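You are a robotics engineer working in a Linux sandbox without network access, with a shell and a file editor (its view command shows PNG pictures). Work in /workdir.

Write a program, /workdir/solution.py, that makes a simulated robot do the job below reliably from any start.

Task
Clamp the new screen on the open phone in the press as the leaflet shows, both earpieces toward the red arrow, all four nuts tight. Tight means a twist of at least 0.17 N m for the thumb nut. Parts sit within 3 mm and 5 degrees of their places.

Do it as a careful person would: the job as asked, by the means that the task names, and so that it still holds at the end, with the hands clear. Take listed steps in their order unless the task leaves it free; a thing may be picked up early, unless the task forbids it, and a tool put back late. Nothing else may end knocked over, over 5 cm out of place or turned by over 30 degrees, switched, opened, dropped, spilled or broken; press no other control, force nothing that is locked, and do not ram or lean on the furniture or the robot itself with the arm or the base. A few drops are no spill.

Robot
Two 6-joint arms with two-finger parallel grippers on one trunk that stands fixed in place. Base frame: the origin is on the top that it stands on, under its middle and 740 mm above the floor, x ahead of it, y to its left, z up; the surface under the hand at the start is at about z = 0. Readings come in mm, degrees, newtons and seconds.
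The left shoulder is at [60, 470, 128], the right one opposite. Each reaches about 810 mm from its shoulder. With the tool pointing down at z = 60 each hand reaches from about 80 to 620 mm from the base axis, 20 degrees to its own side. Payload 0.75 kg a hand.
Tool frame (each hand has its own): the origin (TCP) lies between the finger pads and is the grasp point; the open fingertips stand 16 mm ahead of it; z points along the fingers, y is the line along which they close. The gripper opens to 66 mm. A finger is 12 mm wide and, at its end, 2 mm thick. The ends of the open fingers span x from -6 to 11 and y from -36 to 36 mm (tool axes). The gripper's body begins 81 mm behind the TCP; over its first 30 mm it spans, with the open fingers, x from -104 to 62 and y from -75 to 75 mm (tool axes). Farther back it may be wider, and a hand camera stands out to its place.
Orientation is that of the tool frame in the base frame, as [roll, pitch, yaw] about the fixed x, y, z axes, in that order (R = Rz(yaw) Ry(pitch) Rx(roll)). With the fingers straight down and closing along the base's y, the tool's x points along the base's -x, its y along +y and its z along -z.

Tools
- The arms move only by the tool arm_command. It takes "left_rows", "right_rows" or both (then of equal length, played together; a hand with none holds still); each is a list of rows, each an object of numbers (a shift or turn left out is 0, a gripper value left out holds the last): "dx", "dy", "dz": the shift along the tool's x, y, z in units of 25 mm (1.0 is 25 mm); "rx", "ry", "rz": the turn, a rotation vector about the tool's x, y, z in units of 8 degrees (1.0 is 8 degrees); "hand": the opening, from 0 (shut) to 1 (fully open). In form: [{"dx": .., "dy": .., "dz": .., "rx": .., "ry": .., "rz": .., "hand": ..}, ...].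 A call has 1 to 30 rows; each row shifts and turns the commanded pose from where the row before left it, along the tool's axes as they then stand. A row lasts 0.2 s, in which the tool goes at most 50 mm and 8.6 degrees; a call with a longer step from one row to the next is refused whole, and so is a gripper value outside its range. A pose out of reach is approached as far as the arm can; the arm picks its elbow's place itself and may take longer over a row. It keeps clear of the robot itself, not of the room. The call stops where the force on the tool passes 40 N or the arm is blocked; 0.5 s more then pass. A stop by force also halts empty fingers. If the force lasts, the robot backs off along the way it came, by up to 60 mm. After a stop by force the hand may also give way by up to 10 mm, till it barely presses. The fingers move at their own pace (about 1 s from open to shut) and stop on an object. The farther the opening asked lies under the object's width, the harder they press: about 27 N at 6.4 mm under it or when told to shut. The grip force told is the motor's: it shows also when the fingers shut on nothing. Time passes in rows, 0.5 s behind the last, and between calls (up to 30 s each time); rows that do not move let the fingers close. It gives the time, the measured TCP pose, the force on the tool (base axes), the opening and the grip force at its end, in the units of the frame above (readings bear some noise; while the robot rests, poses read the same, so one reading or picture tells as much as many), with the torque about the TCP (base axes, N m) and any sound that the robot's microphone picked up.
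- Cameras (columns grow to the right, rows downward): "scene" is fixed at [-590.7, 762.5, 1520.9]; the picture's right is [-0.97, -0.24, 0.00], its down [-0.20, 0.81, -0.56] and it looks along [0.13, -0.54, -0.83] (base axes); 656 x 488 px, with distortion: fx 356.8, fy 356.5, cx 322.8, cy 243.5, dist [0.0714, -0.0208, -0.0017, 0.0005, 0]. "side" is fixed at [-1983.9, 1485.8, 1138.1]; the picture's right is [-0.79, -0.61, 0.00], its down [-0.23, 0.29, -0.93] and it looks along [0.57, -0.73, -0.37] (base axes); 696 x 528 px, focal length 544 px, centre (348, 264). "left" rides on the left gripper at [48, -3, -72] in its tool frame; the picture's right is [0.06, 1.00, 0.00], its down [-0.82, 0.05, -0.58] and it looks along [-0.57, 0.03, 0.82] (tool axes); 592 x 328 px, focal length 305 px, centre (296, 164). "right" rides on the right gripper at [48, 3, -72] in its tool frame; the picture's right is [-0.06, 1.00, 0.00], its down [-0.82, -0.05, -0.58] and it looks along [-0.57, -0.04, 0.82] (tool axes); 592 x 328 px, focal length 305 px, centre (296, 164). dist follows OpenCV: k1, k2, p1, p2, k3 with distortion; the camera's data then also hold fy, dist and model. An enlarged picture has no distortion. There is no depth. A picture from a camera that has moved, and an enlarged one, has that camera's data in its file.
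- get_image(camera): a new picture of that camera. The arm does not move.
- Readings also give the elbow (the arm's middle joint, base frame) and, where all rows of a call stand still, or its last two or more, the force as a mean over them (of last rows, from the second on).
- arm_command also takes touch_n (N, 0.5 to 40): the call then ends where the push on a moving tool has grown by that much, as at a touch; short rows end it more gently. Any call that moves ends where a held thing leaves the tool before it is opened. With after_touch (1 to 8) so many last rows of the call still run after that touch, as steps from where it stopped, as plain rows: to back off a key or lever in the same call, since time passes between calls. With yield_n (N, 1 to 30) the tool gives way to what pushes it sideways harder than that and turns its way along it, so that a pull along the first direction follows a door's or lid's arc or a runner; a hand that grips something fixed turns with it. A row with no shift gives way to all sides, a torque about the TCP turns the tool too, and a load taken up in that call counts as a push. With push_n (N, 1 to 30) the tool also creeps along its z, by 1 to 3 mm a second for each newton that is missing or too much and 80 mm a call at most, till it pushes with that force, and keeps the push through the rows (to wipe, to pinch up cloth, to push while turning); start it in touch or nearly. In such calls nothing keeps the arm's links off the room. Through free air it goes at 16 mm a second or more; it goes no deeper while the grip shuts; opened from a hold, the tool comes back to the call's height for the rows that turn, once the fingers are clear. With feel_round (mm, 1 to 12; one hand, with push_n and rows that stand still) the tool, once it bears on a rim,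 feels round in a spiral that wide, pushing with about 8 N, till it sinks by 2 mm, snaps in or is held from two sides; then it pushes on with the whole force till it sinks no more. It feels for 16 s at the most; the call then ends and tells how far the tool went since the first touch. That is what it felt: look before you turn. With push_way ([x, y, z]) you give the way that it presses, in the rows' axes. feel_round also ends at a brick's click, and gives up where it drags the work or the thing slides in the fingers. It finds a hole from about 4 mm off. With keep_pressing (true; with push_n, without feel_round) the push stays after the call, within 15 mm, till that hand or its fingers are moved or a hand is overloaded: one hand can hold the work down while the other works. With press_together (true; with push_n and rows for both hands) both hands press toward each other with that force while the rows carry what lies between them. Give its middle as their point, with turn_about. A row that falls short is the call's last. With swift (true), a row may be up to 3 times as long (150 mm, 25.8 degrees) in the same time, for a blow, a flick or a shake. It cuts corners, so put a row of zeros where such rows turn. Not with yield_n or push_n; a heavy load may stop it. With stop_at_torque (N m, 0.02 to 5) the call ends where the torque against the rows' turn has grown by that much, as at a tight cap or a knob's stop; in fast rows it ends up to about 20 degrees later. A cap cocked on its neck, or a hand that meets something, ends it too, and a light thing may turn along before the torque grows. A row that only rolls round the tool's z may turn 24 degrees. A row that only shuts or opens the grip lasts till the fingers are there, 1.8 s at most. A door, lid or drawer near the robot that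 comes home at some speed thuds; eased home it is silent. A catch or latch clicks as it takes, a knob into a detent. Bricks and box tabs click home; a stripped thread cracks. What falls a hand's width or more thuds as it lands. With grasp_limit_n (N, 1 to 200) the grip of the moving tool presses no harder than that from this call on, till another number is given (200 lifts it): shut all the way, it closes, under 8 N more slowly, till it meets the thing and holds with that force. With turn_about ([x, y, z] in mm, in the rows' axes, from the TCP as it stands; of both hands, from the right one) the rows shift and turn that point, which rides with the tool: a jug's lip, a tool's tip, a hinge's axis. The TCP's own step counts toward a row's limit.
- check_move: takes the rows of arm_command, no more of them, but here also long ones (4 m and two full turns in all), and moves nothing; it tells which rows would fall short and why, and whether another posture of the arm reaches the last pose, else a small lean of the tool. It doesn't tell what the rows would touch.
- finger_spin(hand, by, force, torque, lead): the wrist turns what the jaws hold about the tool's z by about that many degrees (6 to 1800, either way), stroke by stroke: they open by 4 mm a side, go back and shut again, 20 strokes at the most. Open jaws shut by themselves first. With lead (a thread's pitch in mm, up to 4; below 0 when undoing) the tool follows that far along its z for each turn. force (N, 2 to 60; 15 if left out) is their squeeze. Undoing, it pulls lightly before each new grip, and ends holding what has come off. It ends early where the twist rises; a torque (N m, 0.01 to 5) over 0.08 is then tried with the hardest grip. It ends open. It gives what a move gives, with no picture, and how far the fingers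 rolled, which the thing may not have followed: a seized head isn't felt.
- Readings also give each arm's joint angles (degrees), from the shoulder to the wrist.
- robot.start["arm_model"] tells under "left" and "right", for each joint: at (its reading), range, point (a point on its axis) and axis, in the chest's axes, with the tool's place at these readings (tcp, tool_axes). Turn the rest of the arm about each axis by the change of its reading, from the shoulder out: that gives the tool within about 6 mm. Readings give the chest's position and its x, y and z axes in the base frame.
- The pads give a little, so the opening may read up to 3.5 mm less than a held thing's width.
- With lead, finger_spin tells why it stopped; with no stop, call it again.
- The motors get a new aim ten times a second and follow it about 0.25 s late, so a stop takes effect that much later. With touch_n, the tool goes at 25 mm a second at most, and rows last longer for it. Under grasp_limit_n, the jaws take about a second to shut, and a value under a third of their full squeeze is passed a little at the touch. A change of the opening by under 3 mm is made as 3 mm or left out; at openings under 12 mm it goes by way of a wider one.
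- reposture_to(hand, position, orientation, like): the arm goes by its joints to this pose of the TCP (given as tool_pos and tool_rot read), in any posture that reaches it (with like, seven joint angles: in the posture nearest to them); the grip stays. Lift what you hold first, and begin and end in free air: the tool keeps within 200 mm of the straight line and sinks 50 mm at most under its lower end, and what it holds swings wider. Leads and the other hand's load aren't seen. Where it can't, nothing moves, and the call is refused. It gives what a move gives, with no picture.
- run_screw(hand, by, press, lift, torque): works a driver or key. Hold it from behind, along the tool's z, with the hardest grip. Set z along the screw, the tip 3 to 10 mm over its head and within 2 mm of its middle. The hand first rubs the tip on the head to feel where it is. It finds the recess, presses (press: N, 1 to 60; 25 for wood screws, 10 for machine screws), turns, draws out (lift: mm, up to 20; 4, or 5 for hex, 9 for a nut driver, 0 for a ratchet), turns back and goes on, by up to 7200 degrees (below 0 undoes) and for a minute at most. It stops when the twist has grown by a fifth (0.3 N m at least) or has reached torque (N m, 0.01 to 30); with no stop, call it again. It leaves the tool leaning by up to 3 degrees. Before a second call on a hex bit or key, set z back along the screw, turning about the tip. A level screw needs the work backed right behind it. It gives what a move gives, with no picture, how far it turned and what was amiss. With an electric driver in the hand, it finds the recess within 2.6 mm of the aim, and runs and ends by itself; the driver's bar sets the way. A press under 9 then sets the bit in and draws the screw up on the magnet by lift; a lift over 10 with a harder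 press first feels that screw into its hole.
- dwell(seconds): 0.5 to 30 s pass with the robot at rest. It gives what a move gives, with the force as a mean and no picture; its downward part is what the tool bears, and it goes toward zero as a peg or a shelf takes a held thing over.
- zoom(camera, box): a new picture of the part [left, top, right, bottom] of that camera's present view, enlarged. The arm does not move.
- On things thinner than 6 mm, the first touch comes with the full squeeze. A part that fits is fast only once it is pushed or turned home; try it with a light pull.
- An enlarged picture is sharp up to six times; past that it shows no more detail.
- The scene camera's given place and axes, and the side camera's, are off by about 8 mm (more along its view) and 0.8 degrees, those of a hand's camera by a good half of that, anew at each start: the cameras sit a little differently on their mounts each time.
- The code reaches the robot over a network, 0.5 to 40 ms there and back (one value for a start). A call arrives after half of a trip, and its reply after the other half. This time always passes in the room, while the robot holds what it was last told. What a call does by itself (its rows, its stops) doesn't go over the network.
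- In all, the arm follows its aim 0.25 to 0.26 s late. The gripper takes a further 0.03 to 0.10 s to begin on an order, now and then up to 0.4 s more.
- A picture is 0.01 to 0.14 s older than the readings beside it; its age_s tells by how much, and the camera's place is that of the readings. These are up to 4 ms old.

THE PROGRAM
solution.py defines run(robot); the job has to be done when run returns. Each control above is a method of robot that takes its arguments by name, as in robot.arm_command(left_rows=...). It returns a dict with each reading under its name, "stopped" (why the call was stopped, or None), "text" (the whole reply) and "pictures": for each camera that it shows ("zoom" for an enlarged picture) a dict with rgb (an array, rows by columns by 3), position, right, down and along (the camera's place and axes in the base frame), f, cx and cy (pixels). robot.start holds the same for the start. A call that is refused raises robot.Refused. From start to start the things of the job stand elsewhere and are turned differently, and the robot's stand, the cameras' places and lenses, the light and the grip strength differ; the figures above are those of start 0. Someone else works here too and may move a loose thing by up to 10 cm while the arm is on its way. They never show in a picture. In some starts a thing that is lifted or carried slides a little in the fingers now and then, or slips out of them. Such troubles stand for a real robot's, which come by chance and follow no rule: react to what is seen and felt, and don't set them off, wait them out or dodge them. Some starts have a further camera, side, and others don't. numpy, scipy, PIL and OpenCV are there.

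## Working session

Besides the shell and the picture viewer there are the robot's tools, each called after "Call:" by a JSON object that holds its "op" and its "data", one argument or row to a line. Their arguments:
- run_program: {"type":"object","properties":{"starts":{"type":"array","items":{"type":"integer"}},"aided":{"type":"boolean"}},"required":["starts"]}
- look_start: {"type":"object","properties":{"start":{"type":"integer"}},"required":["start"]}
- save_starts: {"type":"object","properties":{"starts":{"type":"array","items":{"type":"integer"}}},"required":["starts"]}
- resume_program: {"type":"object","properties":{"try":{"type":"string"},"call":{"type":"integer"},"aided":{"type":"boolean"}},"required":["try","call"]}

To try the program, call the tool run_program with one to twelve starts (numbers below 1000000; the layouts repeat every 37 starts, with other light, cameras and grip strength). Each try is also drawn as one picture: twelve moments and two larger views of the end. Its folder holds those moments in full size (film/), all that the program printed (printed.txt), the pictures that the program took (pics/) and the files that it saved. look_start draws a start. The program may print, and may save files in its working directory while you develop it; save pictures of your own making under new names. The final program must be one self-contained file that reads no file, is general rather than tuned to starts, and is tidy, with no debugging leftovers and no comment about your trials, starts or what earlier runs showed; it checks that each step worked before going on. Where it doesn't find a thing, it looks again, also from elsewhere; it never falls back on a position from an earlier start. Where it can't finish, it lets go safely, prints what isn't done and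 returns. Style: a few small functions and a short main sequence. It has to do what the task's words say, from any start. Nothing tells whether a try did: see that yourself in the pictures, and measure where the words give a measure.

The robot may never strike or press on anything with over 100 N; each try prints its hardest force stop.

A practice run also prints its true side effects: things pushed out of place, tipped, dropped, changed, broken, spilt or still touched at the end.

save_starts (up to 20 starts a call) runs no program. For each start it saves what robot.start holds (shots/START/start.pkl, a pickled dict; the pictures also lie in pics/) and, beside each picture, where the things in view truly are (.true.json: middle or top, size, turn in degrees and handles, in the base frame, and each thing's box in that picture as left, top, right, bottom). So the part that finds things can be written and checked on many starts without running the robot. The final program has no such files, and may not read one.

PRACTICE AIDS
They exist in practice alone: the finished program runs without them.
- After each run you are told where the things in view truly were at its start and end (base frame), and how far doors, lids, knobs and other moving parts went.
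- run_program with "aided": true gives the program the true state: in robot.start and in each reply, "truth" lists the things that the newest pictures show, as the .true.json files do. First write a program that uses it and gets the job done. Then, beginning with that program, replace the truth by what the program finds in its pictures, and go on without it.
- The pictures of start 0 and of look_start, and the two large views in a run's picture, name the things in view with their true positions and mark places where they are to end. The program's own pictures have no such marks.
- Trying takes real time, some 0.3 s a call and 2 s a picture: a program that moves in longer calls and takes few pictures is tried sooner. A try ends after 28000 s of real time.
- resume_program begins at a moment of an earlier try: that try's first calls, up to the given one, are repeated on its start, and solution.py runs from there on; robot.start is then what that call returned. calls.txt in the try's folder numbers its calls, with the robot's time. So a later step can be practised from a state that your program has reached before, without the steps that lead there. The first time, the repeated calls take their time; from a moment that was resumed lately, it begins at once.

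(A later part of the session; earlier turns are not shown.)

```bash
cd /workdir; grep -il "crack\|thud\|click" runs/*/*.txt | head; head -c 600 runs/021_start16/calls.txt; echo; tail -5 runs/021_start16/calls.txt | cut -c1-400; cat runs/021_start16/printed.txt | tail; cat runs/020*/out.txt | grep -v "hover\|refit\|sink" | sed 's/reen.*late/late/' | cut -c1-200 | head -120
```

```text
1 1.6 s dwell
2 2.3 s reposture_to
3 3.0 s arm_command
4 3.7 s arm_command
5 5.2 s arm_command
6 6.3 s arm_command
7 9.4 s arm_command
8 10.1 s arm_command
9 11.6 s dwell
10 12.3 s reposture_to
11 13.2 s arm_command
12 13.9 s arm_command
13 15.4 s arm_command
14 16.6 s arm_command
15 18.7 s arm_command
16 19.4 s arm_command
17 26.0 s arm_command
18 26.7 s arm_command
19 27.4 s arm_command
20 27.4 s get_image
21 29.5 s arm_command
22 30.2 s arm_command
23 30.9 s arm_command
24 30.9 s get_image
25 33.1 s arm_command
26 33.8 s arm_command
27 34.5 s arm_command
28 34.5 s get_image
29 36.6 s arm_co
2351 2514.5 s arm_command
2352 2515.4 s arm_command
2353 2516.9 s arm_command
2354 2518.0 s arm_command
2355 2518.0 s get_image
  nut [0.15 0.53 7.98] yaw 19.5 ray [ -9. -47. 101.]
shut    q6 -143.4 nut (141.0, 71.0) sum 358 tq  0.01 op 22.7 [-0.3 -0.  -0.9] late[218, -5, 48] 1463.2
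   turn 308 True q6 164 tq 0.03 op 22.2 [ 0.4  0.  -0.6] [1.0, 0.3, 0.2] 1466.3
stroke  q6  164.3 nut (-163.0, 70.0) sum 1 tq  0.03 op 22.2 [ 0.4  0.  -0.6] late[218, -5, 48] 1466.3
shut    q6 -135.7 nut (-162.0, 70.0) sum 62 tq  0.01 op 23.5 [-0.   0.4  0.2] late[218, -5, 48] 1475.3
   turn 300 True q6 164 tq -0.02 op 23.5 [0.1 0.1 0.3] [-0.2, -2.7, 0.4] 1478.4
stroke  q6  164.3 nut (-103.0, 69.0) sum 61 tq -0.02 op 23.5 [0.1 0.1 0.3] late[218, -5, 48] 1478.4
shut    q6 -135.9 nut (-100.0, 69.0) sum 124 tq  0.00 op 23.5 [ 0.2  0.9 -0.2] late[218, -5, 48] 1487.4
step    q6 -124.3 nut (-112.0, 69.0) sum 124 tq  0.04 op 23.5 [ 0.1  0.9 -0.2] late[218, -5, 48] 1488.2
step    q6 -112.3 nut (-124.0, 69.0) sum 124 tq  0.03 op 23.5 [ 0.1  1.  -0.2] late[218, -5, 48] 1489.1
step    q6 -100.1 nut (-136.0, 69.0) sum 124 tq  0.05 op 23.5 [ 0.   1.1 -0.2] late[218, -5, 48] 1490.0
step    q6  -88.4 nut (-147.0, 69.0) sum 125 tq  0.08 op 23.5 [ 0.1  0.9 -0. ] late[218, -5, 48] 1490.7
step    q6  -76.6 nut (-159.0, 69.0) sum 124 tq  0.10 op 23.5 [ 0.1  1.  -0.1] late[218, -5, 48] 1491.4
step    q6  -64.4 nut (-171.0, 69.0) sum 125 tq  0.09 op 23.5 [ 0.  1. -0.] late[218, -5, 48] 1492.1
step    q6  -52.6 nut (177.0, 69.0) sum 124 tq  0.05 op 23.5 [ 0.1  1.1 -0. ] late[217, -5, 48] 1492.8
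step    q6  -40.5 nut (165.0, 69.0) sum 125 tq  0.05 op 23.5 [-0.   1.1  0. ] late[217, -5, 48] 1493.6
step    q6  -28.7 nut (153.0, 69.0) sum 124 tq  0.11 op 23.5 [-0.1  1.  -0.2] late[217, -5, 48] 1494.3
step    q6  -16.7 nut (142.0, 69.0) sum 125 tq  0.15 op 23.5 [-0.1  0.9 -0.1] late[217, -5, 48] 1495.1
step    q6   -4.6 nut (130.0, 69.0) sum 125 tq  0.09 op 23.5 [-0.1  0.9 -0.2] late[217, -5, 48] 1495.8
step    q6    7.5 nut (119.0, 69.0) sum 126 tq  0.00 op 23.5 [-0.2  0.9 -0.2] late[217, -5, 48] 1496.5
step    q6   19.5 nut (107.0, 69.0) sum 126 tq  0.00 op 23.3 [-0.2  0.8 -0.2] late[217, -5, 48] 1497.2
step    q6   31.6 nut (95.0, 69.0) sum 127 tq  0.01 op 23.3 [-0.7  0.4  0. ] late[217, -5, 48] 1497.9
step    q6   43.5 nut (83.0, 69.0) sum 127 tq  0.04 op 23.3 [-0.6  0.4  0. ] late[217, -5, 48] 1498.6
step    q6   55.9 nut (71.0, 69.0) sum 127 tq  0.02 op 23.3 [-0.6  0.2 -0. ] late[217, -5, 48] 1499.3
step    q6   67.4 nut (61.0, 69.0) sum 128 tq  0.03 op 23.3 [-0.5  0.2  0. ] late[217, -5, 48] 1500.0
step    q6   79.6 nut (56.0, 69.0) sum 136 tq  0.02 op 22.2 [-0.4 -0.4 -0.1] late[217, -5, 48] 1500.8
dwell   q6   79.8 nut (58.0, 69.0) sum 138 tq  0.07 op 22.0 [-0.3 -0.2 -0.2] late[217, -5, 48] 1504.3
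open    q6   79.9 nut (81.0, 69.0) sum 161 tq -0.01 op 42.0 [-0.6 -0.4 -0.1] late[217, -5, 48] 1506.2
dwell   q6   79.9 nut (92.0, 69.0) sum 172 tq  0.01 op 42.0 [-0.7 -0.5  0.1] late[217, -5, 48] 1507.7
dwell   q6   79.9 nut (92.0, 69.0) sum 172 tq -0.04 op 42.0 [-0.7 -0.7  0.5] late[217, -5, 48] 1511.2
dwell   q6   80.0 nut (92.0, 69.0) sum 172 tq  0.02 op 42.0 [-1.  -0.9  1.3] late[217, -5, 48] 1521.8
  nut [-0.14  0.44  5.8 ] yaw 2.0 ray [-49.   4.  79.]
shut    q6 -156.1 nut (92.0, 69.0) sum 296 tq  0.03 op 23.8 [ 0.3 -0.2 -0.2] late[217, -5, 48] 1530.7
fine    q6 -152.6 nut (88.0, 69.0) sum 295 tq  0.10 op 23.8 [ 0.3 -0.2 -0.3] late[217, -5, 48] 1531.5
fine    q6 -148.5 nut (85.0, 69.0) sum 296 tq  0.10 op 23.8 [ 0.3 -0.3 -0.3] late[217, -5, 48] 1532.2
fine    q6 -144.4 nut (80.0, 69.0) sum 296 tq  0.09 op 23.8 [ 0.3 -0.3 -0.2] late[217, -5, 48] 1532.9
fine    q6 -140.7 nut (77.0, 69.0) sum 296 tq  0.15 op 23.8 [ 0.3 -0.2 -0.2] late[217, -5, 48] 1533.6
fine    q6 -136.9 nut (73.0, 69.0) sum 296 tq  0.13 op 23.8 [ 0.3 -0.2 -0.2] late[217, -5, 48] 1534.3
fine    q6 -132.9 nut (69.0, 69.0) sum 296 tq  0.09 op 23.8 [ 0.3 -0.3 -0.2] late[217, -5, 48] 1535.0
fine    q6 -128.6 nut (65.0, 69.0) sum 296 tq  0.05 op 23.8 [ 0.3 -0.3 -0.2] late[217, -5, 48] 1535.7
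fine    q6 -124.3 nut (60.0, 69.0) sum 296 tq  0.12 op 23.8 [ 0.3 -0.4 -0.2] late[217, -5, 48] 1536.4
fine    q6 -120.9 nut (57.0, 69.0) sum 296 tq  0.08 op 23.8 [ 0.4 -0.4 -0.2] late[217, -5, 48] 1537.2
fine    q6 -116.7 nut (53.0, 69.0) sum 296 tq  0.10 op 23.8 [ 0.4 -0.3 -0.2] late[217, -5, 48] 1537.9
fine    q6 -112.9 nut (49.0, 69.0) sum 296 tq  0.10 op 23.8 [ 0.4 -0.3 -0.2] late[217, -5, 48] 1538.6
fine    q6 -108.6 nut (45.0, 69.0) sum 296 tq  0.08 op 23.8 [ 0.4 -0.4 -0.2] late[217, -5, 48] 1539.3
fine    q6 -104.7 nut (41.0, 69.0) sum 296 tq  0.08 op 23.8 [ 0.4 -0.3 -0.2] late[217, -5, 48] 1540.0
fine    q6 -100.9 nut (37.0, 69.0) sum 296 tq  0.12 op 23.8 [ 0.4 -0.4 -0.2] late[217, -5, 48] 1540.7
fine    q6  -96.4 nut (33.0, 69.0) sum 297 tq  0.14 op 23.8 [ 0.5 -0.4 -0.2] late[217, -5, 48] 1541.5
fine    q6  -92.6 nut (29.0, 69.0) sum 296 tq  0.14 op 23.8 [ 0.5 -0.3 -0.2] late[217, -5, 48] 1542.2
fine    q6  -88.8 nut (26.0, 69.0) sum 297 tq  0.13 op 23.8 [ 0.4 -0.3 -0.2] late[217, -5, 48] 1542.9
fine    q6  -84.6 nut (23.0, 69.0) sum 298 tq  0.12 op 23.8 [ 0.3 -0.3 -0.2] late[217, -4, 48] 1543.7
fine    q6  -80.5 nut (22.0, 69.0) sum 301 tq  0.10 op 23.8 [ 0.2 -0.3 -0.2] late[217, -4, 48] 1544.4
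dwell   q6  -80.3 nut (39.0, 69.0) sum 319 tq  0.10 op 22.0 [-1.1 -0.  -0.3] late[217, -4, 48] 1547.9
open    q6  -80.3 nut (89.0, 69.0) sum 9 tq -0.03 op 42.0 [-0.9  0.  -0.3] late[217, -3, 48] 1549.7
dwell   q6  -80.4 nut (153.0, 69.0) sum 73 tq  0.04 op 42.0 [-0.9  0.1 -0.2] late[217, -3, 48] 1551.2
dwell   q6  -80.4 nut (159.0, 69.0) sum 79 tq  0.02 op 42.0 [-0.8  0.4 -0.1] late[217, -3, 48] 1554.8
dwell   q6  -80.4 nut (159.0, 69.0) sum 79 tq -0.01 op 42.0 [-1.2  0.4  0.4] late[217, -3, 48] 1565.3
  nut [-0.23  0.27  5.99] yaw 9.2 ray [ 45. -22.  77.]
shut    q6 -133.2 nut (161.0, 69.0) sum 28 tq -0.01 op 23.8 [ 0.2 -0.2  0.1] late[217, -3, 48] 1572.8
fine    q6 -129.3 nut (157.0, 69.0) sum 28 tq  0.03 op 23.8 [ 0.2 -0.3  0.2] late[217, -3, 48] 1573.5
fine    q6 -125.9 nut (154.0, 69.0) sum 28 tq  0.09 op 23.8 [ 0.2 -0.3  0.2] late[217, -3, 48] 1574.3
fine    q6 -121.8 nut (150.0, 69.0) sum 28 tq  0.12 op 23.8 [ 0.3 -0.3  0.2] late[217, -3, 48] 1575.0
fine    q6 -117.7 nut (146.0, 69.0) sum 28 tq  0.12 op 23.8 [ 0.2 -0.2  0.2] late[217, -3, 48] 1575.7
fine    q6 -113.9 nut (142.0, 69.0) sum 28 tq  0.10 op 23.8 [ 0.2 -0.2  0.2] late[217, -3, 48] 1576.4
fine    q6 -109.5 nut (137.0, 69.0) sum 27 tq  0.02 op 23.8 [ 0.3 -0.2  0.1] late[217, -3, 48] 1577.1
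fine    q6 -105.9 nut (134.0, 69.0) sum 28 tq  0.14 op 23.8 [ 0.3 -0.2  0.1] late[217, -3, 48] 1577.8
fine    q6 -101.9 nut (130.0, 69.0) sum 28 tq  0.10 op 23.8 [ 0.4 -0.2  0.1] late[217, -3, 48] 1578.5
fine    q6  -97.9 nut (126.0, 69.0) sum 28 tq  0.13 op 23.8 [ 0.4 -0.1  0.1] late[217, -3, 48] 1579.2
fine    q6  -93.9 nut (122.0, 69.0) sum 28 tq  0.11 op 23.8 [ 0.4 -0.1  0.2] late[217, -3, 48] 1580.0
fine    q6  -89.8 nut (118.0, 69.0) sum 28 tq  0.13 op 23.8 [ 0.4 -0.1  0.2] late[217, -3, 48] 1580.7
fine    q6  -85.5 nut (114.0, 69.0) sum 28 tq  0.10 op 23.8 [ 0.4 -0.1  0.2] late[217, -4, 48] 1581.4
fine    q6  -81.7 nut (111.0, 69.0) sum 29 tq  0.12 op 23.8 [ 0.4 -0.   0.2] late[217, -4, 48] 1582.1
fine    q6  -77.8 nut (107.0, 69.0) sum 29 tq  0.16 op 23.8 [ 0.4 -0.   0.2] late[217, -4, 48] 1582.8
fine    q6  -73.7 nut (103.0, 69.0) sum 29 tq  0.13 op 23.8 [0.4 0.  0.2] late[217, -4, 48] 1583.5
fine    q6  -69.6 nut (100.0, 69.0) sum 30 tq  0.16 op 23.8 [0.4 0.  0.1] late[217, -4, 48] 1584.2
fine    q6  -65.6 nut (96.0, 69.0) sum 30 tq  0.09 op 23.8 [0.4 0.1 0.1] late[217, -4, 48] 1585.0
fine    q6  -61.9 nut (92.0, 69.0) sum 30 tq  0.13 op 23.8 [ 0.4 -0.   0.1] late[217, -4, 48] 1585.7
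fine    q6  -57.8 nut (89.0, 69.0) sum 31 tq  0.16 op 23.8 [0.3 0.  0.2] late[217, -3, 48] 1586.4
fine    q6  -53.9 nut (85.0, 69.0) sum 31 tq  0.18 op 23.8 [0.3 0.  0.2] late[217, -3, 48] 1587.1
fine    q6  -49.8 nut (82.0, 69.0) sum 32 tq  0.12 op 23.8 [ 0.2 -0.1  0.2] late[217, -3, 48] 1587.8
fine    q6  -45.8 nut (78.0, 69.0) sum 32 tq  0.12 op 23.8 [ 0.1 -0.1  0.2] late[217, -3, 48] 1588.7
fine    q6  -42.0 nut (76.0, 69.0) sum 34 tq  0.13 op 23.5 [-0.  -0.3  0.1] late[217, -3, 48] 1589.4
away    q6  -42.1 nut (164.0, 69.0) sum 122 tq -0.03 op 66.0 [ 1.2 -1.1 54.9] late[218, -3, 48] 1593.7
dwell   q6  -42.2 nut (165.0, 69.0) sum 123 tq -0.03 op 66.0 [ 2.9 -2.1 63.6] late[218, -3, 48] 1624.2
dwell   q6  -42.2 nut (165.0, 69.0) sum 123 tq -0.01 op 66.0 [ 3.2 -2.4 66.3] late[218, -3, 48] 1654.7
  nut [-0.09 -0.2   7.84] yaw 30.0 ray [-12. -47.  99.]
shut    q6 -157.7 nut (30.0, 71.0) sum 232 tq -0.03 op 22.9 [ 0.3 -0.   0.2] late[218, -3, 48] 1669.0
   turn 322 True q6 164 tq 0.08 op 22.4 [0.  0.3 0.3] [4.7, 10.6, 0.5] 1672.4
stroke  q6  164.5 nut (65.0, 70.0) sum 229 tq  0.08 op 22.4 [0.  0.3 0.3] late[218, -3, 48] 1672.4
shut    q6 -135.7 nut (67.0, 70.0) sum 291 tq -0.01 op 23.8 [-0.4 -0.5 -0. ] late[218, -3, 48] 1681.5
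   turn 300 True q6 164 tq 0.05 op 23.8 [-0.4  0.1  0.2] [-0.7, -1.5, 0.1] 1684.6
stroke  q6  164.2 nut (127.0, 69.0) sum 291 tq  0.05 op 23.8 [-0.4  0.1  0.2] late[218, -2, 48] 1684.6
shut    q6 -135.8 nut (127.0, 69.0) sum 351 tq -0.04 op 22.9 [-0.3 -0.3 -1.7] late[218, -2, 48] 1696.5
step    q6 -124.7 nut (120.0, 69.0) sum 355 tq  0.08 op 22.4 [-0.6 -0.6 -1.7] late[218, -2, 48] 1697.2
step    q6 -112.5 nut (108.0, 69.0) sum 355 tq  0.07 op 22.2 [-0.5 -0.9 -1.7] late[218, -2, 48] 1697.9
step    q6 -100.5 nut (96.0, 69.0) sum 355 tq  0.10 op 22.2 [-0.5 -0.9 -1.6] late[218, -2, 48] 1698.6
step    q6  -88.7 nut (85.0, 69.0) sum 356 tq  0.11 op 22.2 [-0.4 -1.  -1.7] late[218, -2, 48] 1699.3
dwell   q6  -88.0 nut (85.0, 69.0) sum 357 tq  0.01 op 22.2 [-0.4 -1.  -1.6] late[218, -2, 48] 1702.8
open    q6  -88.0 nut (85.0, 69.0) sum 357 tq  0.01 op 42.2 [-0.3 -1.1 -1.5] late[218, -2, 48] 1704.5
dwell   q6  -88.0 nut (85.0, 69.0) sum 357 tq  0.02 op 42.2 [-0.3 -1.1 -1.4] late[218, -2, 48] 1706.0
dwell   q6  -88.1 nut (85.0, 69.0) sum 357 tq  0.07 op 42.2 [ 0.  -0.7 -1. ] late[218, -2, 48] 1709.5
dwell   q6  -88.0 nut (85.0, 69.0) sum 357 tq  0.06 op 42.2 [ 0.2 -0.1 -0.2] late[218, -2, 48] 1720.0
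  nut [-0.03 -0.12  6.06] yaw 24.6 ray [ 45. -17.  77.]
shut    q6 -152.4 nut (85.0, 69.0) sum 293 tq -0.06 op 23.8 [-0.2 -0.3 -1.2] late[218, -2, 48] 1727.7
fine    q6 -148.8 nut (81.0, 69.0) sum 292 tq  0.13 op 23.8 [-0.2 -0.3 -1.2] late[218, -2, 48] 1728.4
fine    q6 -144.9 nut (77.0, 69.0) sum 292 tq  0.12 op 23.8 [-0.3 -0.2 -1.1] late[218, -2, 48] 1729.1
fine    q6 -140.9 nut (73.0, 69.0) sum 292 tq  0.11 op 23.8 [-0.3 -0.2 -1.1] late[218, -2, 48] 1729.8
fine    q6 -136.9 nut (69.0, 69.0) sum 292 tq  0.08 op 23.8 [-0.2 -0.3 -1.1] late[218, -2, 48] 1730.5
fine    q6 -133.0 nut (65.0, 69.0) sum 292 tq  0.14 op 23.8 [-0.2 -0.3 -1.1] late[218, -2, 48] 1731.3
fine    q6 -129.0 nut (61.0, 69.0) sum 292 tq  0.18 op 23.8 [-0.2 -0.3 -1.1] late[218, -2, 48] 1732.0
fine    q6 -125.0 nut (57.0, 69.0) sum 292 tq  0.12 op 23.8 [-0.2 -0.3 -1.1] late[217, -2, 48] 1732.7
fine    q6 -121.1 nut (54.0, 69.0) sum 293 tq  0.16 op 23.8 [-0.2 -0.3 -1.2] late[217, -2, 48] 1733.4
fine    q6 -116.8 nut (49.0, 69.0) sum 292 tq  0.13 op 23.8 [-0.1 -0.2 -1.2] late[217, -2, 48] 1734.2
fine    q6 -113.1 nut (46.0, 69.0) sum 293 tq  0.14 op 23.8 [-0.1 -0.3 -1.2] late[217, -2, 48] 1735.0
fine    q6 -109.0 nut (42.0, 69.0) sum 293 tq  0.16 op 23.8 [-0.1 -0.4 -1.2] late[217, -2, 48] 1735.8
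fine    q6 -105.3 nut (38.0, 69.0) sum 293 tq  0.17 op 23.8 [-0.1 -0.3 -1.1] late[217, -2, 48] 1736.5
fine    q6 -101.3 nut (34.0, 69.0) sum 293 tq  0.21 op 23.8 [-0.  -0.3 -1.1] late[217, -2, 48] 1737.2
fine    q6  -97.0 nut (30.0, 69.0) sum 293 tq  0.14 op 23.8 [-0.  -0.3 -1.1] late[217, -2, 48] 1737.9
fine    q6  -93.0 nut (26.0, 69.0) sum 293 tq  0.13 op 23.8 [ 0.  -0.3 -1.1] late[217, -2, 48] 1738.6
fine    q6  -89.1 nut (22.0, 69.0) sum 293 tq  0.20 op 23.8 [ 0.  -0.3 -1.1] late[217, -2, 48] 1739.3
```

```bash
cd /workdir; cat runs/020*/out.txt | grep -v "hover\|refit\|sink" | sed 's/reen.*late/late/' | cut -c1-200 | head -5; cat dev/x1.py; sed -n 560,600p runs/019_start16/out.txt | grep -v hover | cut -c1-200; grep -v "hover\|refit" runs/021*/out.txt | sed -n 1,24p | cut -c1-200;  grep -v "hover\|refit" runs/024*/out.txt | sed -n 1,24p | cut -c1-200
```

```text
  nut [0.15 0.53 7.98] yaw 19.5 ray [ -9. -47. 101.]
shut    q6 -143.4 nut (141.0, 71.0) sum 358 tq  0.01 op 22.7 [-0.3 -0.  -0.9] late[218, -5, 48] 1463.2
   turn 308 True q6 164 tq 0.03 op 22.2 [ 0.4  0.  -0.6] [1.0, 0.3, 0.2] 1466.3
stroke  q6  164.3 nut (-163.0, 70.0) sum 1 tq  0.03 op 22.2 [ 0.4  0.  -0.6] late[218, -5, 48] 1466.3
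shut    q6 -135.7 nut (-162.0, 70.0) sum 62 tq  0.01 op 23.5 [-0.   0.4  0.2] late[218, -5, 48] 1475.3
DONE=8
def truth(arm,nut,tag):
    T=arm.robot.get_image(camera=arm.side)['truth'];n=[t for t in T if t['name']=='thumb nut' and norm(np.array(t['centre'][:2])-nut.pose[:2,3])<15]
    o=' '.join('%s%s'%(t['name'][-4:],np.array(t['centre'][:3]).astype(int).tolist()) for t in T if t['name'] in('pressure plate',))
    log('%-7s q6 %6.1f nut %s sum %s tq %5.2f op %.1f'%(tag,arm.q[5],(n[0]['yaw'],n[0]['centre'][2]) if n else None,round((n[0]['yaw']+arm.q[5])%360) if n else None,arm.reply[arm.side+'_ft_torque'][2],arm.opening),(inv(nut.pose)@arm.tool@flat(z=6.4))[:3,3].round(1),o,arm.reply['clock'])
    return (n[0]['yaw']+arm.q[5]) if n else None
def steps(arm,nut,size,count,tag):
    s0=truth(arm,nut,'shut')
    for i in range(count):
        if arm.q[5]>160:return False
        b4=arm.q[5];arm.roll(size);nut.pose=nut.pose@flat(z=-(arm.q[5]-b4)/360,yaw=b4-arm.q[5]);s=truth(arm,nut,tag)
        if s is not None and s0 is not None and abs((s-s0+180)%360-180)>5:return True
def experiment(b):
    nuts=[t for t in b.things if t.kind is NUT]
    for t in nuts:t.pose=raised(t.pose,-3.5)
    near=lambda x,y:min(nuts,key=lambda t:norm(t.pose[:2,3]-[x,y]))
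    for nut,size in((near(186,-44),12),(near(251,33),12)):
        arm=b.arms[0];move=b.plan(nut,nut.pose[None],4,[arm],True)
        b.travel(arm,arm.leaned(raised(nut.pose@move.grip,22)),NUT_OPENING);look_at_nut(b,arm,nut);arm.glide(raised(nut.pose@move.grip,12),5)
        low,high=roll_range(b,arm,nut)
        for k in range(2):
            regrip(arm,nut,low);truth(arm,nut,'shut');turn_nut(arm,nut,high-arm.q[5]);truth(arm,nut,'stroke')
        for k in range(3):
            regrip(arm,nut,low)
            if steps(arm,nut,size,30,'step'):break
        for k in range(2):
            arm.read(b.robot.dwell(seconds=3));truth(arm,nut,'dwell')
            arm.set_fingers(NUT_OPENING);truth(arm,nut,'open')
            for s in(1,3,10): arm.read(b.robot.dwell(seconds=s));truth(arm,nut,'dwell')
            look_at_nut(b,arm,nut);regrip(arm,nut,low);steps(arm,nut,4,30,'fine')
        let_go(arm);truth(arm,nut,'away')
        for s in(30,30): arm.read(b.robot.dwell(seconds=s));truth(arm,nut,'dwell')
   sink 0.0 [ 0.2  -0.45 -0.41] [2.9, 4.7, 10.2]
  hold [-0.1  0.1  0.1 -0.2 -0.1  1.9] 0.53 23 opening 22.2
  hold [-0.1  0.1  0.2 -0.2 -0.1  1.8] 0.53 23 opening 22.2
  gate 2.6 True [-0.14  0.42  0.41]
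   sink 0.0 [ 0.2  -0.56 -2.32] [2.7, 7.0, 12.6]
   turn 177 True q6 164 tq -0.02 op 22.2 [ 0.  -0.9 -0.3] [-1.1, -4.9, 6.6] 1433.2
  refit thumb nut [-0.1 -0.3  0.1  0.6  0.  -3.5] z 81.6 lean 1 0.83 0.83 53
  sits thumb nut [-0.  -0.3 -0.2  0.6  0.1 14.1]
DONE thumb nut 1438.2
SCREW left [251.4 -43.7  81.6] False 1394.0
  refit thumb nut [-0.3 -0.3 -0.2  0.3 -0.  -0.4] z 81.4 lean 0 0.66 0.66 42
  nut [ 0.26  0.31 10.98] yaw 28.7 ray [ -8.  48. 102.]
   turn 305 True q6 164 tq -0.01 op 22.4 [-0.4  1.7 -1. ] [10.7, -27.0, 7.5] 1461.7
   turn 300 True q6 164 tq 0.03 op 23.8 [ 0.7  0.6 -1.2] [1.9, -5.8, 0.7] 1474.1
   turn 300 True q6 165 tq 0.03 op 22.2 [0.6 0.2 1.1] [5.2, -13.8, 2.8] 1488.9
   turn 300 True q6 165 tq 0.0 op 23.1 [ 0.2 -1.2  1.2] [6.6, -16.1, 2.9] 1501.2
SCREWED None -161.0 165.0
  refit thumb nut [ 0.2  0.4  0.1  0.1 -0.1  3.2] z 78.1 lean 0 0.72 0.72 46
  nut [-0.22  0.44  7.73] yaw 27.3 ray [ 30. -41. 132.]
SCREW right [185.8 -43.6  78.2] True 1444.3
  refit thumb nut [ 0.9 -0.1 -0.2 -0.5  0.  -0.4] z 78.1 lean 0 0.89 0.89 57
  nut [-0.21  0.85  7.66] yaw 18.5 ray [-19. -44.  96.]
   turn 4 True q6 -138 tq 0.14 op 22.4 [ 0.2  0.  -0.1] [-2.5, -2.7, 0.9] 1530.8
   turn 5 True q6 -133 tq 0.11 op 22.4 [ 0.1  0.1 -0.1] [-0.3, -1.2, 1.2] 1531.5
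   turn 5 True q6 -128 tq 0.11 op 22.4 [ 0.1  0.1 -0.1] [-0.3, -1.6, 0.7] 1532.2
   turn 5 True q6 -123 tq 0.15 op 22.2 [ 0.1  0.1 -0.1] [-0.9, -2.1, 0.7] 1532.9
   turn 5 True q6 -118 tq 0.06 op 22.2 [ 0.1  0.1 -0.1] [-1.5, -3.1, 0.8] 1533.8
   turn 5 True q6 -113 tq 0.11 op 22.2 [ 0.1  0.1 -0.1] [-0.9, -1.1, -0.1] 1534.5
   turn 5 True q6 -108 tq 0.06 op 22.2 [ 0.1  0.1 -0. ] [-3.1, -9.5, -1.2] 1535.2
   turn 5 True q6 -103 tq 0.08 op 22.2 [ 0.1  0.3 -0.4] [-0.7, -1.6, -0.6] 1536.1
   turn 5 True q6 -98 tq 0.11 op 22.2 [ 0.1  0.3 -0.4] [-0.7, -0.9, -0.7] 1536.8
   turn 5 True q6 -93 tq 0.03 op 22.2 [ 0.1  0.3 -0.4] [-0.8, -5.1, -1.1] 1537.5
   turn 257 True q6 165 tq 0.01 op 22.2 [ 0.2 -0.3 -0.5] [-0.6, -0.8, -0.3] 1540.3
   turn 299 True q6 164 tq 0.02 op 23.1 [-0.7 -0.9  0. ] [1.7, 5.6, 0.1] 1552.4
TRUTH start  pad[219, -7] late[218, -5] [(185, -44, 71, 139), (185, 32, 71, 165)] 1446.7
SCREW left [251.4 -43.7  81.6]
TROUBLE a nut is not on its stud
  regrip 23.3 q6 -134
  regrip 23.5 q6 -119
  regrip 22.2 q6 -149
   turn 313 True q6 165 tq 0.09 op 22.2 [-0.2 -0.5 -0.3] [-0.2, 0.0, 0.1] 1488.5
  regrip 22.2 q6 -151
   turn 315 True q6 164 tq 0.04 op 22.2 [-0.6 -0.3 -0.6] [-4.1, 8.2, -1.0] 1501.2
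  regrip 22.0 q6 -151
   turn 315 True q6 164 tq 0.04 op 22.0 [-0.3 -0.3 -1.1] [1.5, -4.7, 0.3] 1516.2
  regrip 22.0 q6 -151
   turn 315 True q6 164 tq 0.01 op 22.0 [0.  1.2 0.3] [-4.9, 15.2, -6.2] 1536.4
  regrip 22.0 q6 -151
   turn 315 True q6 164 tq 0.04 op 22.0 [ 0.1  0.4 -0.1] [8.5, -24.8, 7.8] 1549.1
  regrip 22.0 q6 -151
   turn 118 True q6 -33 tq 0.05 op 22.0 [-0.2 -0.4 -1.9] [-2.6, 8.9, -1.8] 1564.9
TRUTH down reen[219, -6]  pad[219, -7] late[218, -5] [(185, -44, 71, 139), (185, 32, 71, 165), (251, -44, 70, 79), (251, 32, 71, 30)] 1569.2
SCREW right [185.8  33.   78.3]
TROUBLE a nut is not on its stud
  regrip 23.5 q6 -129
  regrip 22.0 q6 -159
   turn 323 True q6 165 tq 0.09 op 22.0 [-1.  -0.4 -2.4] [0.5, -1.8, -3.4] 1601.5
  regrip 22.0 q6 -151
TOTAL A depth -4.96 yaw -31.0 corr 30 [('late', [218.0, -5.0])] 1452.7
  regrip 22.0 q6 -153
   turn 316 True q6 163 tq 0.08 op 22.0 [-0.2 -0.  -0.2] [2.7, 7.8, -0.1] 1466.6
  regrip 22.0 q6 -152
   turn 316 True q6 164 tq 0.07 op 22.0 [0.  0.1 1.1] [-0.3, -3.2, -0.2] 1484.3
  regrip 22.0 q6 -152
   turn 315 True q6 163 tq 0.06 op 22.0 [0.2 0.2 0.9] [1.7, 3.3, 0.9] 1497.0
  regrip 22.0 q6 -151
   turn 315 True q6 163 tq 0.08 op 22.0 [ 0.   0.3 -0.9] [-1.2, -0.8, -0.3] 1509.7
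  regrip 22.0 q6 -152
   turn 315 True q6 163 tq 0.04 op 22.0 [-0.1 -0.4  0.2] [2.0, 3.4, 0.7] 1522.3
  regrip 22.0 q6 -151
   turn 207 True q6 56 tq 0.01 op 22.0 [-0.2  0.3  0.8] [0.9, 4.1, -0.2] 1533.8
TOTAL B depth -1.74 yaw 165.0 corr 0 [('late', [218.0, -5.0])] 1544.0
  regrip 22.0 q6 -159
   turn 322 True q6 163 tq -0.01 op 22.0 [-0.1  0.   0.6] [2.3, 5.6, 0.7] 1555.2
  regrip 22.0 q6 -152
   turn 305 True q6 154 tq 0.07 op 22.0 [ 0.7  0.3 -2.1] [-0.7, -1.5, -0.6] 1570.1
TOTAL C depth -1.81 yaw 139.0 corr 0 [('late', [218.0, -5.0])] 1581.2
  regrip 22.0 q6 -135
   turn 298 True q6 163 tq 0.04 op 22.0 [ 0.2  0.  -0.4] [0.6, 5.0, -0.9] 1594.8
  regrip 22.0 q6 -152
   turn 315 True q6 163 tq 0.15 op 22.0 [0.5 0.1 0.9] [0.2, 1.4, 0.4] 1607.4
  regrip 22.0 q6 -152
```

```bash
cd /workdir; for s in 0 1 2 5 7 9 11 13 14 15 16 19; do echo == $s; grep -E "TROUBLE|STOP|SHORT|ASIDE|JUMP" runs/019_start$s/out.txt | grep -v "torque grew" | cut -c1-170 | head -16; done
```

```text
== 0
TROUBLE the guide pin is no longer where it was 241.4
TROUBLE the pressure plate does not sit in its place 776.9
TROUBLE the thumb nut is no longer where it was 1111.2
TROUBLE the thumb nut is not where it was 1199.3
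TROUBLE the thumb nut is not where it was 1289.3
TROUBLE the thumb nut is not where it was 1378.0
TROUBLE the thumb nut is not where it was 1469.1
ASIDE thumb nut right [ 412. -318.    7.] 0 1665.5
ASIDE thumb nut right [ 298. -461.    9.] 65 1760.0
ASIDE thumb nut right [ 334. -420.    7.] 179 1892.3
TROUBLE the thumb nut cannot be gripped 1933.0
TROUBLE the thumb nut cannot be gripped 2034.0
TROUBLE the thumb nut cannot be gripped 2135.1
== 1
STOP stopped in row 3 (right hand): the force on the tool passed its limit at 40 N (the reading [259.2  48.3 119.3] 146.2
STOP stopped in row 4 (right hand): the force on the tool passed its limit at 40 N (the reading [460.31 -80.14 139.18] 201.8
TROUBLE the right arm was stopped on its way 202.6
STOP stopped in row 3 (right hand): the force on the tool passed its limit at 40 N (the reading [ 505.02 -139.82  124.04] 231.7
TROUBLE the right arm was stopped on its way 232.4
STOP stopped in row 4 (right hand): the force on the tool passed its limit at 40 N (the reading [450.37 -70.13 144.49] 339.4
TROUBLE the right arm was stopped on its way 340.2
STOP stopped in row 3 (right hand): the force on the tool passed its limit at 40 N (the reading [469.92 -89.04 139.59] 463.1
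TROUBLE the right arm was stopped on its way 463.9
STOP stopped in row 4 (right hand): the force on the tool passed its limit at 40 N (the reading [474.25 -96.56 139.13] 588.9
TROUBLE the right arm was stopped on its way 589.7
STOP stopped in row 4 (right hand): the force on the tool passed its limit at 40 N (the reading [472.1  -91.94 140.07] 719.7
TROUBLE the right arm was stopped on its way 720.5
STOP stopped in row 3 (right hand): the force on the tool passed its limit at 40 N (the reading [ 504.46 -136.31  119.98] 744.2
TROUBLE the right arm was stopped on its way 745.0
STOP stopped in row 3 (right hand): the force on the tool passed its limit at 40 N (the reading [469.5  -89.34 141.42] 850.1
== 2
STOP stopped in row 3 (right hand): the force on the tool passed its limit at 40 N (the reading [374.88  -8.41 118.83] 324.0
TROUBLE the right arm was stopped on its way 324.7
STOP stopped in row 3 (right hand): the force on the tool passed its limit at 40 N (the reading [381.85  18.31  72.62] 445.0
TROUBLE the pressure plate does not sit in its place 834.9
TROUBLE the clamp bar does not go into its place 1066.6
TROUBLE the clamp bar does not go into its place 1319.0
TROUBLE the clamp bar does not go into its place 1569.7
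TROUBLE the clamp bar does not go into its place 1803.0
TROUBLE the clamp bar does not go into its place 2036.7
TROUBLE the clamp bar does not go into its place 2290.5
TROUBLE the clamp bar does not go into its place 2521.3
TROUBLE the clamp bar does not go into its place 2763.0
== 5
== 7
== 9
== 11
SHORT right hand out of reach, approached as far as the arm can: row 4 (row 4: the arm would meet the robot's body; short by 13.0 mm and 0.0 degrees) | right joints allow
TROUBLE the right arm was stopped on its way 819.2
ASIDE thumb nut right [ 180. -348.    8.] 0 864.6
TROUBLE the clamp bar cannot be gripped 959.3
TROUBLE the clamp bar cannot be gripped 1059.5
TROUBLE the clamp bar cannot be gripped 1162.3
TROUBLE the clamp bar cannot be gripped 1263.0
TROUBLE the clamp bar cannot be gripped 1365.1
TROUBLE the clamp bar cannot be gripped 1464.2
SHORT right hand out of reach, approached as far as the arm can: row 3 (row 3: the arm would meet the robot's body; short by 11.0 mm and 0.0 degrees) | right joints allow
TROUBLE the right arm was stopped on its way 1587.7
== 13
TROUBLE the guide pin is no longer where it was 186.6
TROUBLE the left hand does not get to its place 583.3
STOP stopped in row 1 (left hand): the force on the tool passed its limit at 40 N (the readings [368.18 -57.16  98.52] 700.0
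TROUBLE the left arm was stopped on its way 700.7
TROUBLE the phone is no longer where it was 802.9
TROUBLE the phone is no longer where it was 888.0
STOP stopped in row 1 (left hand): the force on the tool passed its limit at 40 N (the readings [368.29 -57.37  97.85] 992.8
TROUBLE the left arm was stopped on its way 993.5
TROUBLE the phone does not go into its place 1129.7
STOP stopped in row 1 (left hand): the force on the tool passed its limit at 40 N (the readings [366.08 -58.76  98.12] 1246.2
TROUBLE the left arm was stopped on its way 1247.0
TROUBLE the phone is no longer where it was 1350.2
== 14
TROUBLE the clamp bar does not go into its place 802.8
TROUBLE the clamp bar does not go into its place 1037.7
TROUBLE the fingers do not hold the clamp bar 1275.4
TROUBLE the thumb nut is not where it was 1417.0
TROUBLE the thumb nut does not sit in its place 1544.9
TROUBLE the thumb nut is not where it was 1645.9
TROUBLE the thumb nut is no longer where it was 1874.0
TROUBLE the fingers do not get down beside the thumb nut 1970.0
TROUBLE the thumb nut is no longer where it was 2056.2
TROUBLE the fingers do not get down beside the thumb nut 2151.9
TROUBLE the thumb nut is no longer where it was 2236.9
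== 15
== 16
TROUBLE the pressure plate does not sit in its place 611.4
TROUBLE the clamp bar cannot be gripped 756.4
TROUBLE the clamp bar cannot be gripped 846.9
ASIDE thumb nut left [ 66. -78.   7.] 0 1337.0
TROUBLE a nut is not on its stud 2039.4
TROUBLE a nut is not on its stud 2148.1
TROUBLE a nut is not on its stud 2259.4
TROUBLE a nut is not on its stud 2369.7
TROUBLE a nut is not on its stud 2482.3
TROUBLE a nut is not on its stud 2593.8
TROUBLE a nut is not on its stud 2705.9
TROUBLE a nut is not on its stud 2823.1
== 19
TROUBLE the pressure plate does not sit in its place 666.1
TROUBLE the thumb nut is no longer where it was 967.6
ASIDE thumb nut right [ 570. -339.    7.] 0 1259.2
STOP stopped (right hand): the held thing left the tool; the commanded pose is now the measured [331.73 -75.9   84.2 ] 1492.7
```

```bash
cd /workdir; grep -v "hover\|sink\|  turn\|candidate\|rooms" runs/019_start0/out.txt | awk '/DONE clamp bar/{c++} c>=2' | cut -c1-210 | head -120; cat dev/g1.py
```

```text
DONE clamp bar 985.4
PICK thumb nut right 985.4
  refit thumb nut [ 0.2  0.7 -1.2  0.  -0.1  5.8] z 14.0 lean 0 1.0 1.0 64
  sits thumb nut [ 83.1 -32.  -67.8  -0.   -0.1  -6.8]
  grip [-0. -0.  6.  0. -0. 75.] 37.0 [ 54.  29.  89.  -4.  62. -28.] [ 73.  13. 101.  -3.  66.  -1.]
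  refit thumb nut [-0.4  0.2  0.3  0.4 -0.   0.4] z 14.2 lean 0 0.74 0.5 95
  shut 22.6 [-0.23  0.48 -0.51] 27.2
  hold [-0.6 -0.2  0.3  0.  -0.1 -2.6] 0.86 37 opening 22.6
  hold [-0.1 -0.   0.1  0.1  0.2 -0.6] 0.77 33 opening 22.4
  gate 2.6 True [ 0.4   0.17 -0.06]
  refit thumb nut [ 0.  -0.3  0.1  0.2 -0.3  1.5] z 81.4 lean 0 0.86 0.86 55
  sits thumb nut [ 0.1 -0.3 -0.4  0.2 -0.3  4.4]
DONE thumb nut 1030.8
SCREW right [184.  -93.2  81.4] False 1030.8
  refit thumb nut [-0.6 -0.4 -0.4 -0.   0.6 -0.2] z 81.0 lean 1 0.88 0.88 56
  nut [ 0.42  0.56 10.64] yaw 19.2 ray [-20. -46. 103.]
SCREWED None -161.0 165.0
  refit thumb nut [ 0.1  0.1  0.3 -0.3  0.3  4.9] z 78.0 lean 0 0.92 0.92 59
  nut [-0.07  0.14  7.62] yaw 20.6 ray [ -3.  49. 137.]
PICK thumb nut right 1093.9
  refit thumb nut [ 2.7 -0.8 -2.5  0.1  0.9  0. ] z 24.9 lean 1 0.42 0.42 27
  refit thumb nut [   0.8    0.1   -1.9   19.4  -31.3 -147.3] z 25.5 lean 27 0.55 0.55 35
  refit thumb nut [ 0.9 -5.8 -1.4 -1.4  0.4 -1.1] z 26.0 lean 1 0.44 0.44 28
  refit thumb nut [ -0.8  -6.6  -0.8  31.2 -11.1 -56. ] z 26.7 lean 32 0.64 0.64 41
  refit thumb nut [-0.  0.  0.  0. -0.  0.] z 14.0 lean 0 0 0 0
  refit thumb nut [-0.  0.  0.  0. -0.  0.] z 14.0 lean 0 0 0 0
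  sits thumb nut [269.8 -50.6 -55.1  31.8   1.7 -12. ]
  grip [  0.  -0.   6.   0.  -0. 105.] 37.0 [ 18.   3. 135.  43.  18. -70.] [76. 26. 80. -3. 74.  2.]
  refit thumb nut [ 0.2 -0.1 -0.6 -0.3  0.6 -0.3] z 26.1 lean 32 0.36 0.07 44
TROUBLE the thumb nut is no longer where it was 1111.2
STOCK [(' nut', 412, -318, 7, 0), (' nut', 392, -411, 7, 0), (' nut', 400, -311, 21, 0)] missing []
PICK thumb nut right 1156.0
  refit thumb nut [ 5.8 -0.9  1.1  1.2 -0.8 -0. ] z 28.6 lean 1 0.44 0.44 28
  refit thumb nut [ 5.7 -1.2  2.5  7.6  3.7  0.9] z 30.1 lean 8 0.5 0.5 32
  refit thumb nut [ 12.1   3.7 -14.7 178.9  -8.3  -0.8] z 12.9 lean 179 0.18 0.18 16
  refit thumb nut [   8.     4.     0.    35.6  -60.1 -105.7] z 27.6 lean 59 0.56 0.56 36
TROUBLE the thumb nut is not where it was 1199.3
STOCK [(' nut', 412, -318, 7, 0), (' nut', 392, -411, 7, 0), (' nut', 388, -404, 20, 0)] missing []
PICK thumb nut right 1245.5
  refit thumb nut [  -1.2   -7.2  -11.8 -179.2   -4.2   -2.7] z 15.5 lean 178 0.33 0.33 29
  refit thumb nut [ -1.7  -7.4  -3.   18.4 -24.5 -79.7] z 24.3 lean 28 0.58 0.58 37
  refit thumb nut [   4.7   -7.1  -22.  -177.1  -14.3   -2.6] z 5.3 lean 177 0.62 0.62 53
  refit thumb nut [  6.2 -13.5  -2.7  51.4  23.7  31.8] z 24.6 lean 56 0.48 0.48 31
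TROUBLE the thumb nut is not where it was 1289.3
STOCK [(' nut', 412, -318, 7, 0), (' nut', 392, -411, 6, 0), (' nut', 385, -404, 20, 0)] missing []
PICK thumb nut right 1334.7
  refit thumb nut [ 0.2 -6.9  0.2 -1.6 -0.3 -1.3] z 27.4 lean 2 0.34 0.34 22
  refit thumb nut [  6.3  -7.3 -18.4 110.9 128.4  12.8] z 8.8 lean 167 0.57 0.57 47
  refit thumb nut [   2.9  -13.3  -16.7 -177.9    1.    -1.6] z 10.4 lean 178 0.19 0.19 17
  refit thumb nut [  8.2 -13.7  -2.2  51.7  22.8  30.2] z 25.0 lean 56 0.5 0.5 32
TROUBLE the thumb nut is not where it was 1378.0
STOCK [(' nut', 412, -318, 7, 0), (' nut', 392, -411, 6, 0), (' nut', 402, -319, 21, 0)] missing []
PICK thumb nut right 1423.5
  refit thumb nut [-0.1  1.   0.2 -0.1  0.2 -1.1] z 28.1 lean 0 0.09 0.09 6
  refit thumb nut [13.3 -2.6 -5.6 24.9 14.6 60.1] z 22.3 lean 28 0.48 0.48 31
  refit thumb nut [ 0.4  1.   0.2  0.1 -0.4  0.8] z 28.2 lean 0 0.09 0.09 6
  refit thumb nut [ 10.2   1.  -12.2  -1.4  -1.   -1.3] z 15.7 lean 2 0.87 0.87 47
TROUBLE the thumb nut is not where it was 1469.1
STOCK [(' nut', 412, -318, 7, 0), (' nut', 393, -411, 7, 0), (' nut', 298, -461, 7, 0)] missing []
PICK thumb nut right 1518.0
  refit thumb nut [-0.3  0.3  0.9 -0.3  0.4  7.6] z 14.4 lean 1 0.92 0.92 59
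  sits thumb nut [  55.6 -343.9  -67.4   -0.3    0.5   -4.8]
  grip [-0. -0.  6.  0. -0. 15.] 37.0 [ 12.  10. 120.  -4.  50. -12.] [76. 26. 80. -3. 74.  2.]
  refit thumb nut [ 0.2 -0.  -0.   0.2 -0.2  0.1] z 14.4 lean 0 0.97 0.95 124
  shut 22.6 [ 0.29 -0.18  0.62] 27.0
  hold [-0.4  0.1  0.   0.1 -0.5  1.5] 0.93 41 opening 22.6
  hold [-0.2  0.   0.1 -0.3  0.4  2. ] 0.82 36 opening 22.4
  gate 2.6 True [-0.16 -0.19  0.14]
  refit thumb nut [ 0.2 -0.1  0.3 -0.  -0.6 -2.5] z 81.7 lean 1 0.8 0.8 51
  sits thumb nut [ 0.2 -0.1 -0.1 -0.  -0.6 -2.5]
DONE thumb nut 1598.3
SCREW right [183.9 -16.6  81.7] False 1598.3
  refit thumb nut [-0.   0.3  0.1 -0.  -0.2  0.2] z 81.8 lean 0 0.8 0.8 51
  nut [ 0.27 -0.08 11.44] yaw 12.7 ray [ -0. -50. 104.]
SCREWED None -161.0 165.0
  refit thumb nut [-0.2  0.2 -0.5  0.2  0.3  4.5] z 78.0 lean 0 0.8 0.8 51
  nut [-0.14 -0.22  7.58] yaw 22.3 ray [ -3.  51. 139.]
PICK thumb nut right 1659.9
  refit thumb nut [   2.4    1.   -14.8 -179.3    2.1   -1.4] z -0.6 lean 179 0.26 0.26 23
  refit thumb nut [  2.5   5.9  -2.   10.9  85.2 129.5] z 12.2 lean 65 0.8 0.8 61
  sits thumb nut [-142.8  336.6  -69.6   65.5    0.2  -12.8]
ASIDE thumb nut right [ 412. -318.    7.] 0 1665.5
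  refit thumb nut [ 0.   0.   0.7  0.1 -0.4 -0.6] z 14.9 lean 0 0.78 0.78 50
  grip [  -2.   -2.    6.    9.    4. -135.] 37.0 to [ 410. -420.   14.    0.    0.  135.]
  refit thumb nut [-0.1  0.  -0.2 -0.3  0.3  0.1] z 14.7 lean 0 0.81 0.78 104
  shut 23.0 [-0.08 -0.21 -0.11] 26.7
  hold [-0.  -0.   0.2 -0.1 -0.   0.6] 0.8 35 opening 23.0
PICK thumb nut right 1709.0
  refit thumb nut [-0.1  0.   0.4  0.4 -0.3 -1.1] z 14.7 lean 0 0.94 0.94 60
  sits thumb nut [-345.4  116.6  -67.1    0.     0.1   -0.9]
  grip [   0.    0.    6.   -0.   -0. -135.] 37.0 [  9.  12. 117.  -4.  51.  12.] [68. 30. 73. -3. 76. -5.]
  refit thumb nut [ 0.1  0.   0.2 -0.2 -0.   0. ] z 14.9 lean 0 0.89 0.84 114
  shut 22.7 [-0.33  0.96 -0.01] 27.6
  hold [-0.1  0.1  0.3 -0.2 -0.   1.3] 0.98 43 opening 22.6
  hold [-0.2  0.1  0.1 -0.3  0.7  2.1] 0.7 31 opening 22.4
  gate 2.6 True [-0.11 -0.08  0.31]
  refit thumb nut [-0.5 -0.1 -0.  -0.3  0.1 -1.7] z 81.5 lean 0 0.8 0.8 51
  sits thumb nut [-0.5 -0.  -0.3 -0.3  0.1 -9.3]
DONE thumb nut 1755.4
SCREW left [249.5 -16.6  81.5] False 1552.4
  refit thumb nut [-0.  -0.5  0.  -0.4  0.3 -0.2] z 81.6 lean 0 0.73 0.73 47
  nut [ 0.29 -0.46 11.18] yaw 5.5 ray [-18.  45.  98.]
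SCREWED None -161.0 165.0
  refit thumb nut [ 0.1 -0.4 -0.1 -0.1  0.2  1.7] z 78.1 lean 0 0.73 0.73 47
  nut [-0.4  -0.07  7.74] yaw 23.9 ray [ 29. -38. 131.]
ASIDE thumb nut right [ 298. -461.    9.] 65 1760.0
  refit thumb nut [   0.5    7.8   -5.6  -13.   -84.  -127.3] z 16.8 lean 0 0.27 0.27 17
  refit thumb nut [  1.4   3.6 -10.1  -0.7 168.2  37.4] z 11.1 lean 90 0.79 0.79 60
  grip [  3.  11.   6. -27.  36.  71.] 37.0 to [ 335. -420.   14.    0.    0.  -45.]
  refit thumb nut [0.2 0.9 0.1 0.3 0.  3.3] z 12.0 lean 91 0.72 0.63 99
  shut 22.9 [-0.22 -0.12 -0.66] 27.0
  hold [-0.1 -0.   1.5 -0.  -4.8  1.2] 0.66 31 opening 22.9
PICK thumb nut right 1887.2
  refit thumb nut [  0.4  -0.4 -11.6 160.6  79.5  -0.2] z -0.3 lean 179 1.0 1.0 88
  sits thumb nut [171.4 290.7 -82.1  57.6 169.8  -0.1]
ASIDE thumb nut right [ 334. -420.    7.] 179 1892.3
  refit thumb nut [-0.2 -0.1 -0.5  0.2  0.4 -0.3] z 0.2 lean 180 0.94 0.94 83
  grip [ 13.  -4. -18. 162. -21.  62.] 37.0 to [ 414. -414.   12.  -93.  -39.  -80.]
  refit thumb nut [ 0.1  0.   0.1 -0.   0.4 -0. ] z 0.2 lean 180 0.88 0.84 155
  shut 22.1 [-0.72  0.82 -0.12] 26.9
from lib import *
K={k.name:k for k in PARTS+[PRESS,STUD,RACK,TRAY,LEAFLET,TABLE]}
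def show(run,kind,sel,path='/tmp/a.png',cols=3,scale=1,gamma=.7):
    D,A,un=load(f'../runs/{run}/log.pkl');R=[d for d in D['data'] if d[0] in('refit','hold') and (kind is None or d[1]==kind)];ims=[]
    print(len(R),[(i,d[0][0]) for i,d in enumerate(R)][:60])
    for i in sel:
        if i>=len(R):break
        d=R[i];v=un(d[5][-1]);s=scale*520/v.rgb.shape[1];im=draw(v,K[d[1]].shape,d[3],s,gamma=gamma)
        ims.append(cv2.putText(im,'%d %s %s %.2f'%(i,d[0],d[1][-5:],d[7]),(4,16),0,.55,(255,0,255),2))
    sheet(ims,cols,path)
if __name__=='__main__': show(sys.argv[1],None if sys.argv[2]=='-' else sys.argv[2],eval(sys.argv[3]),cols=int(sys.argv[4]) if len(sys.argv)>4 else 3,scale=float(sys.argv[5]) if len(sys.argv)>5 else 1)
```

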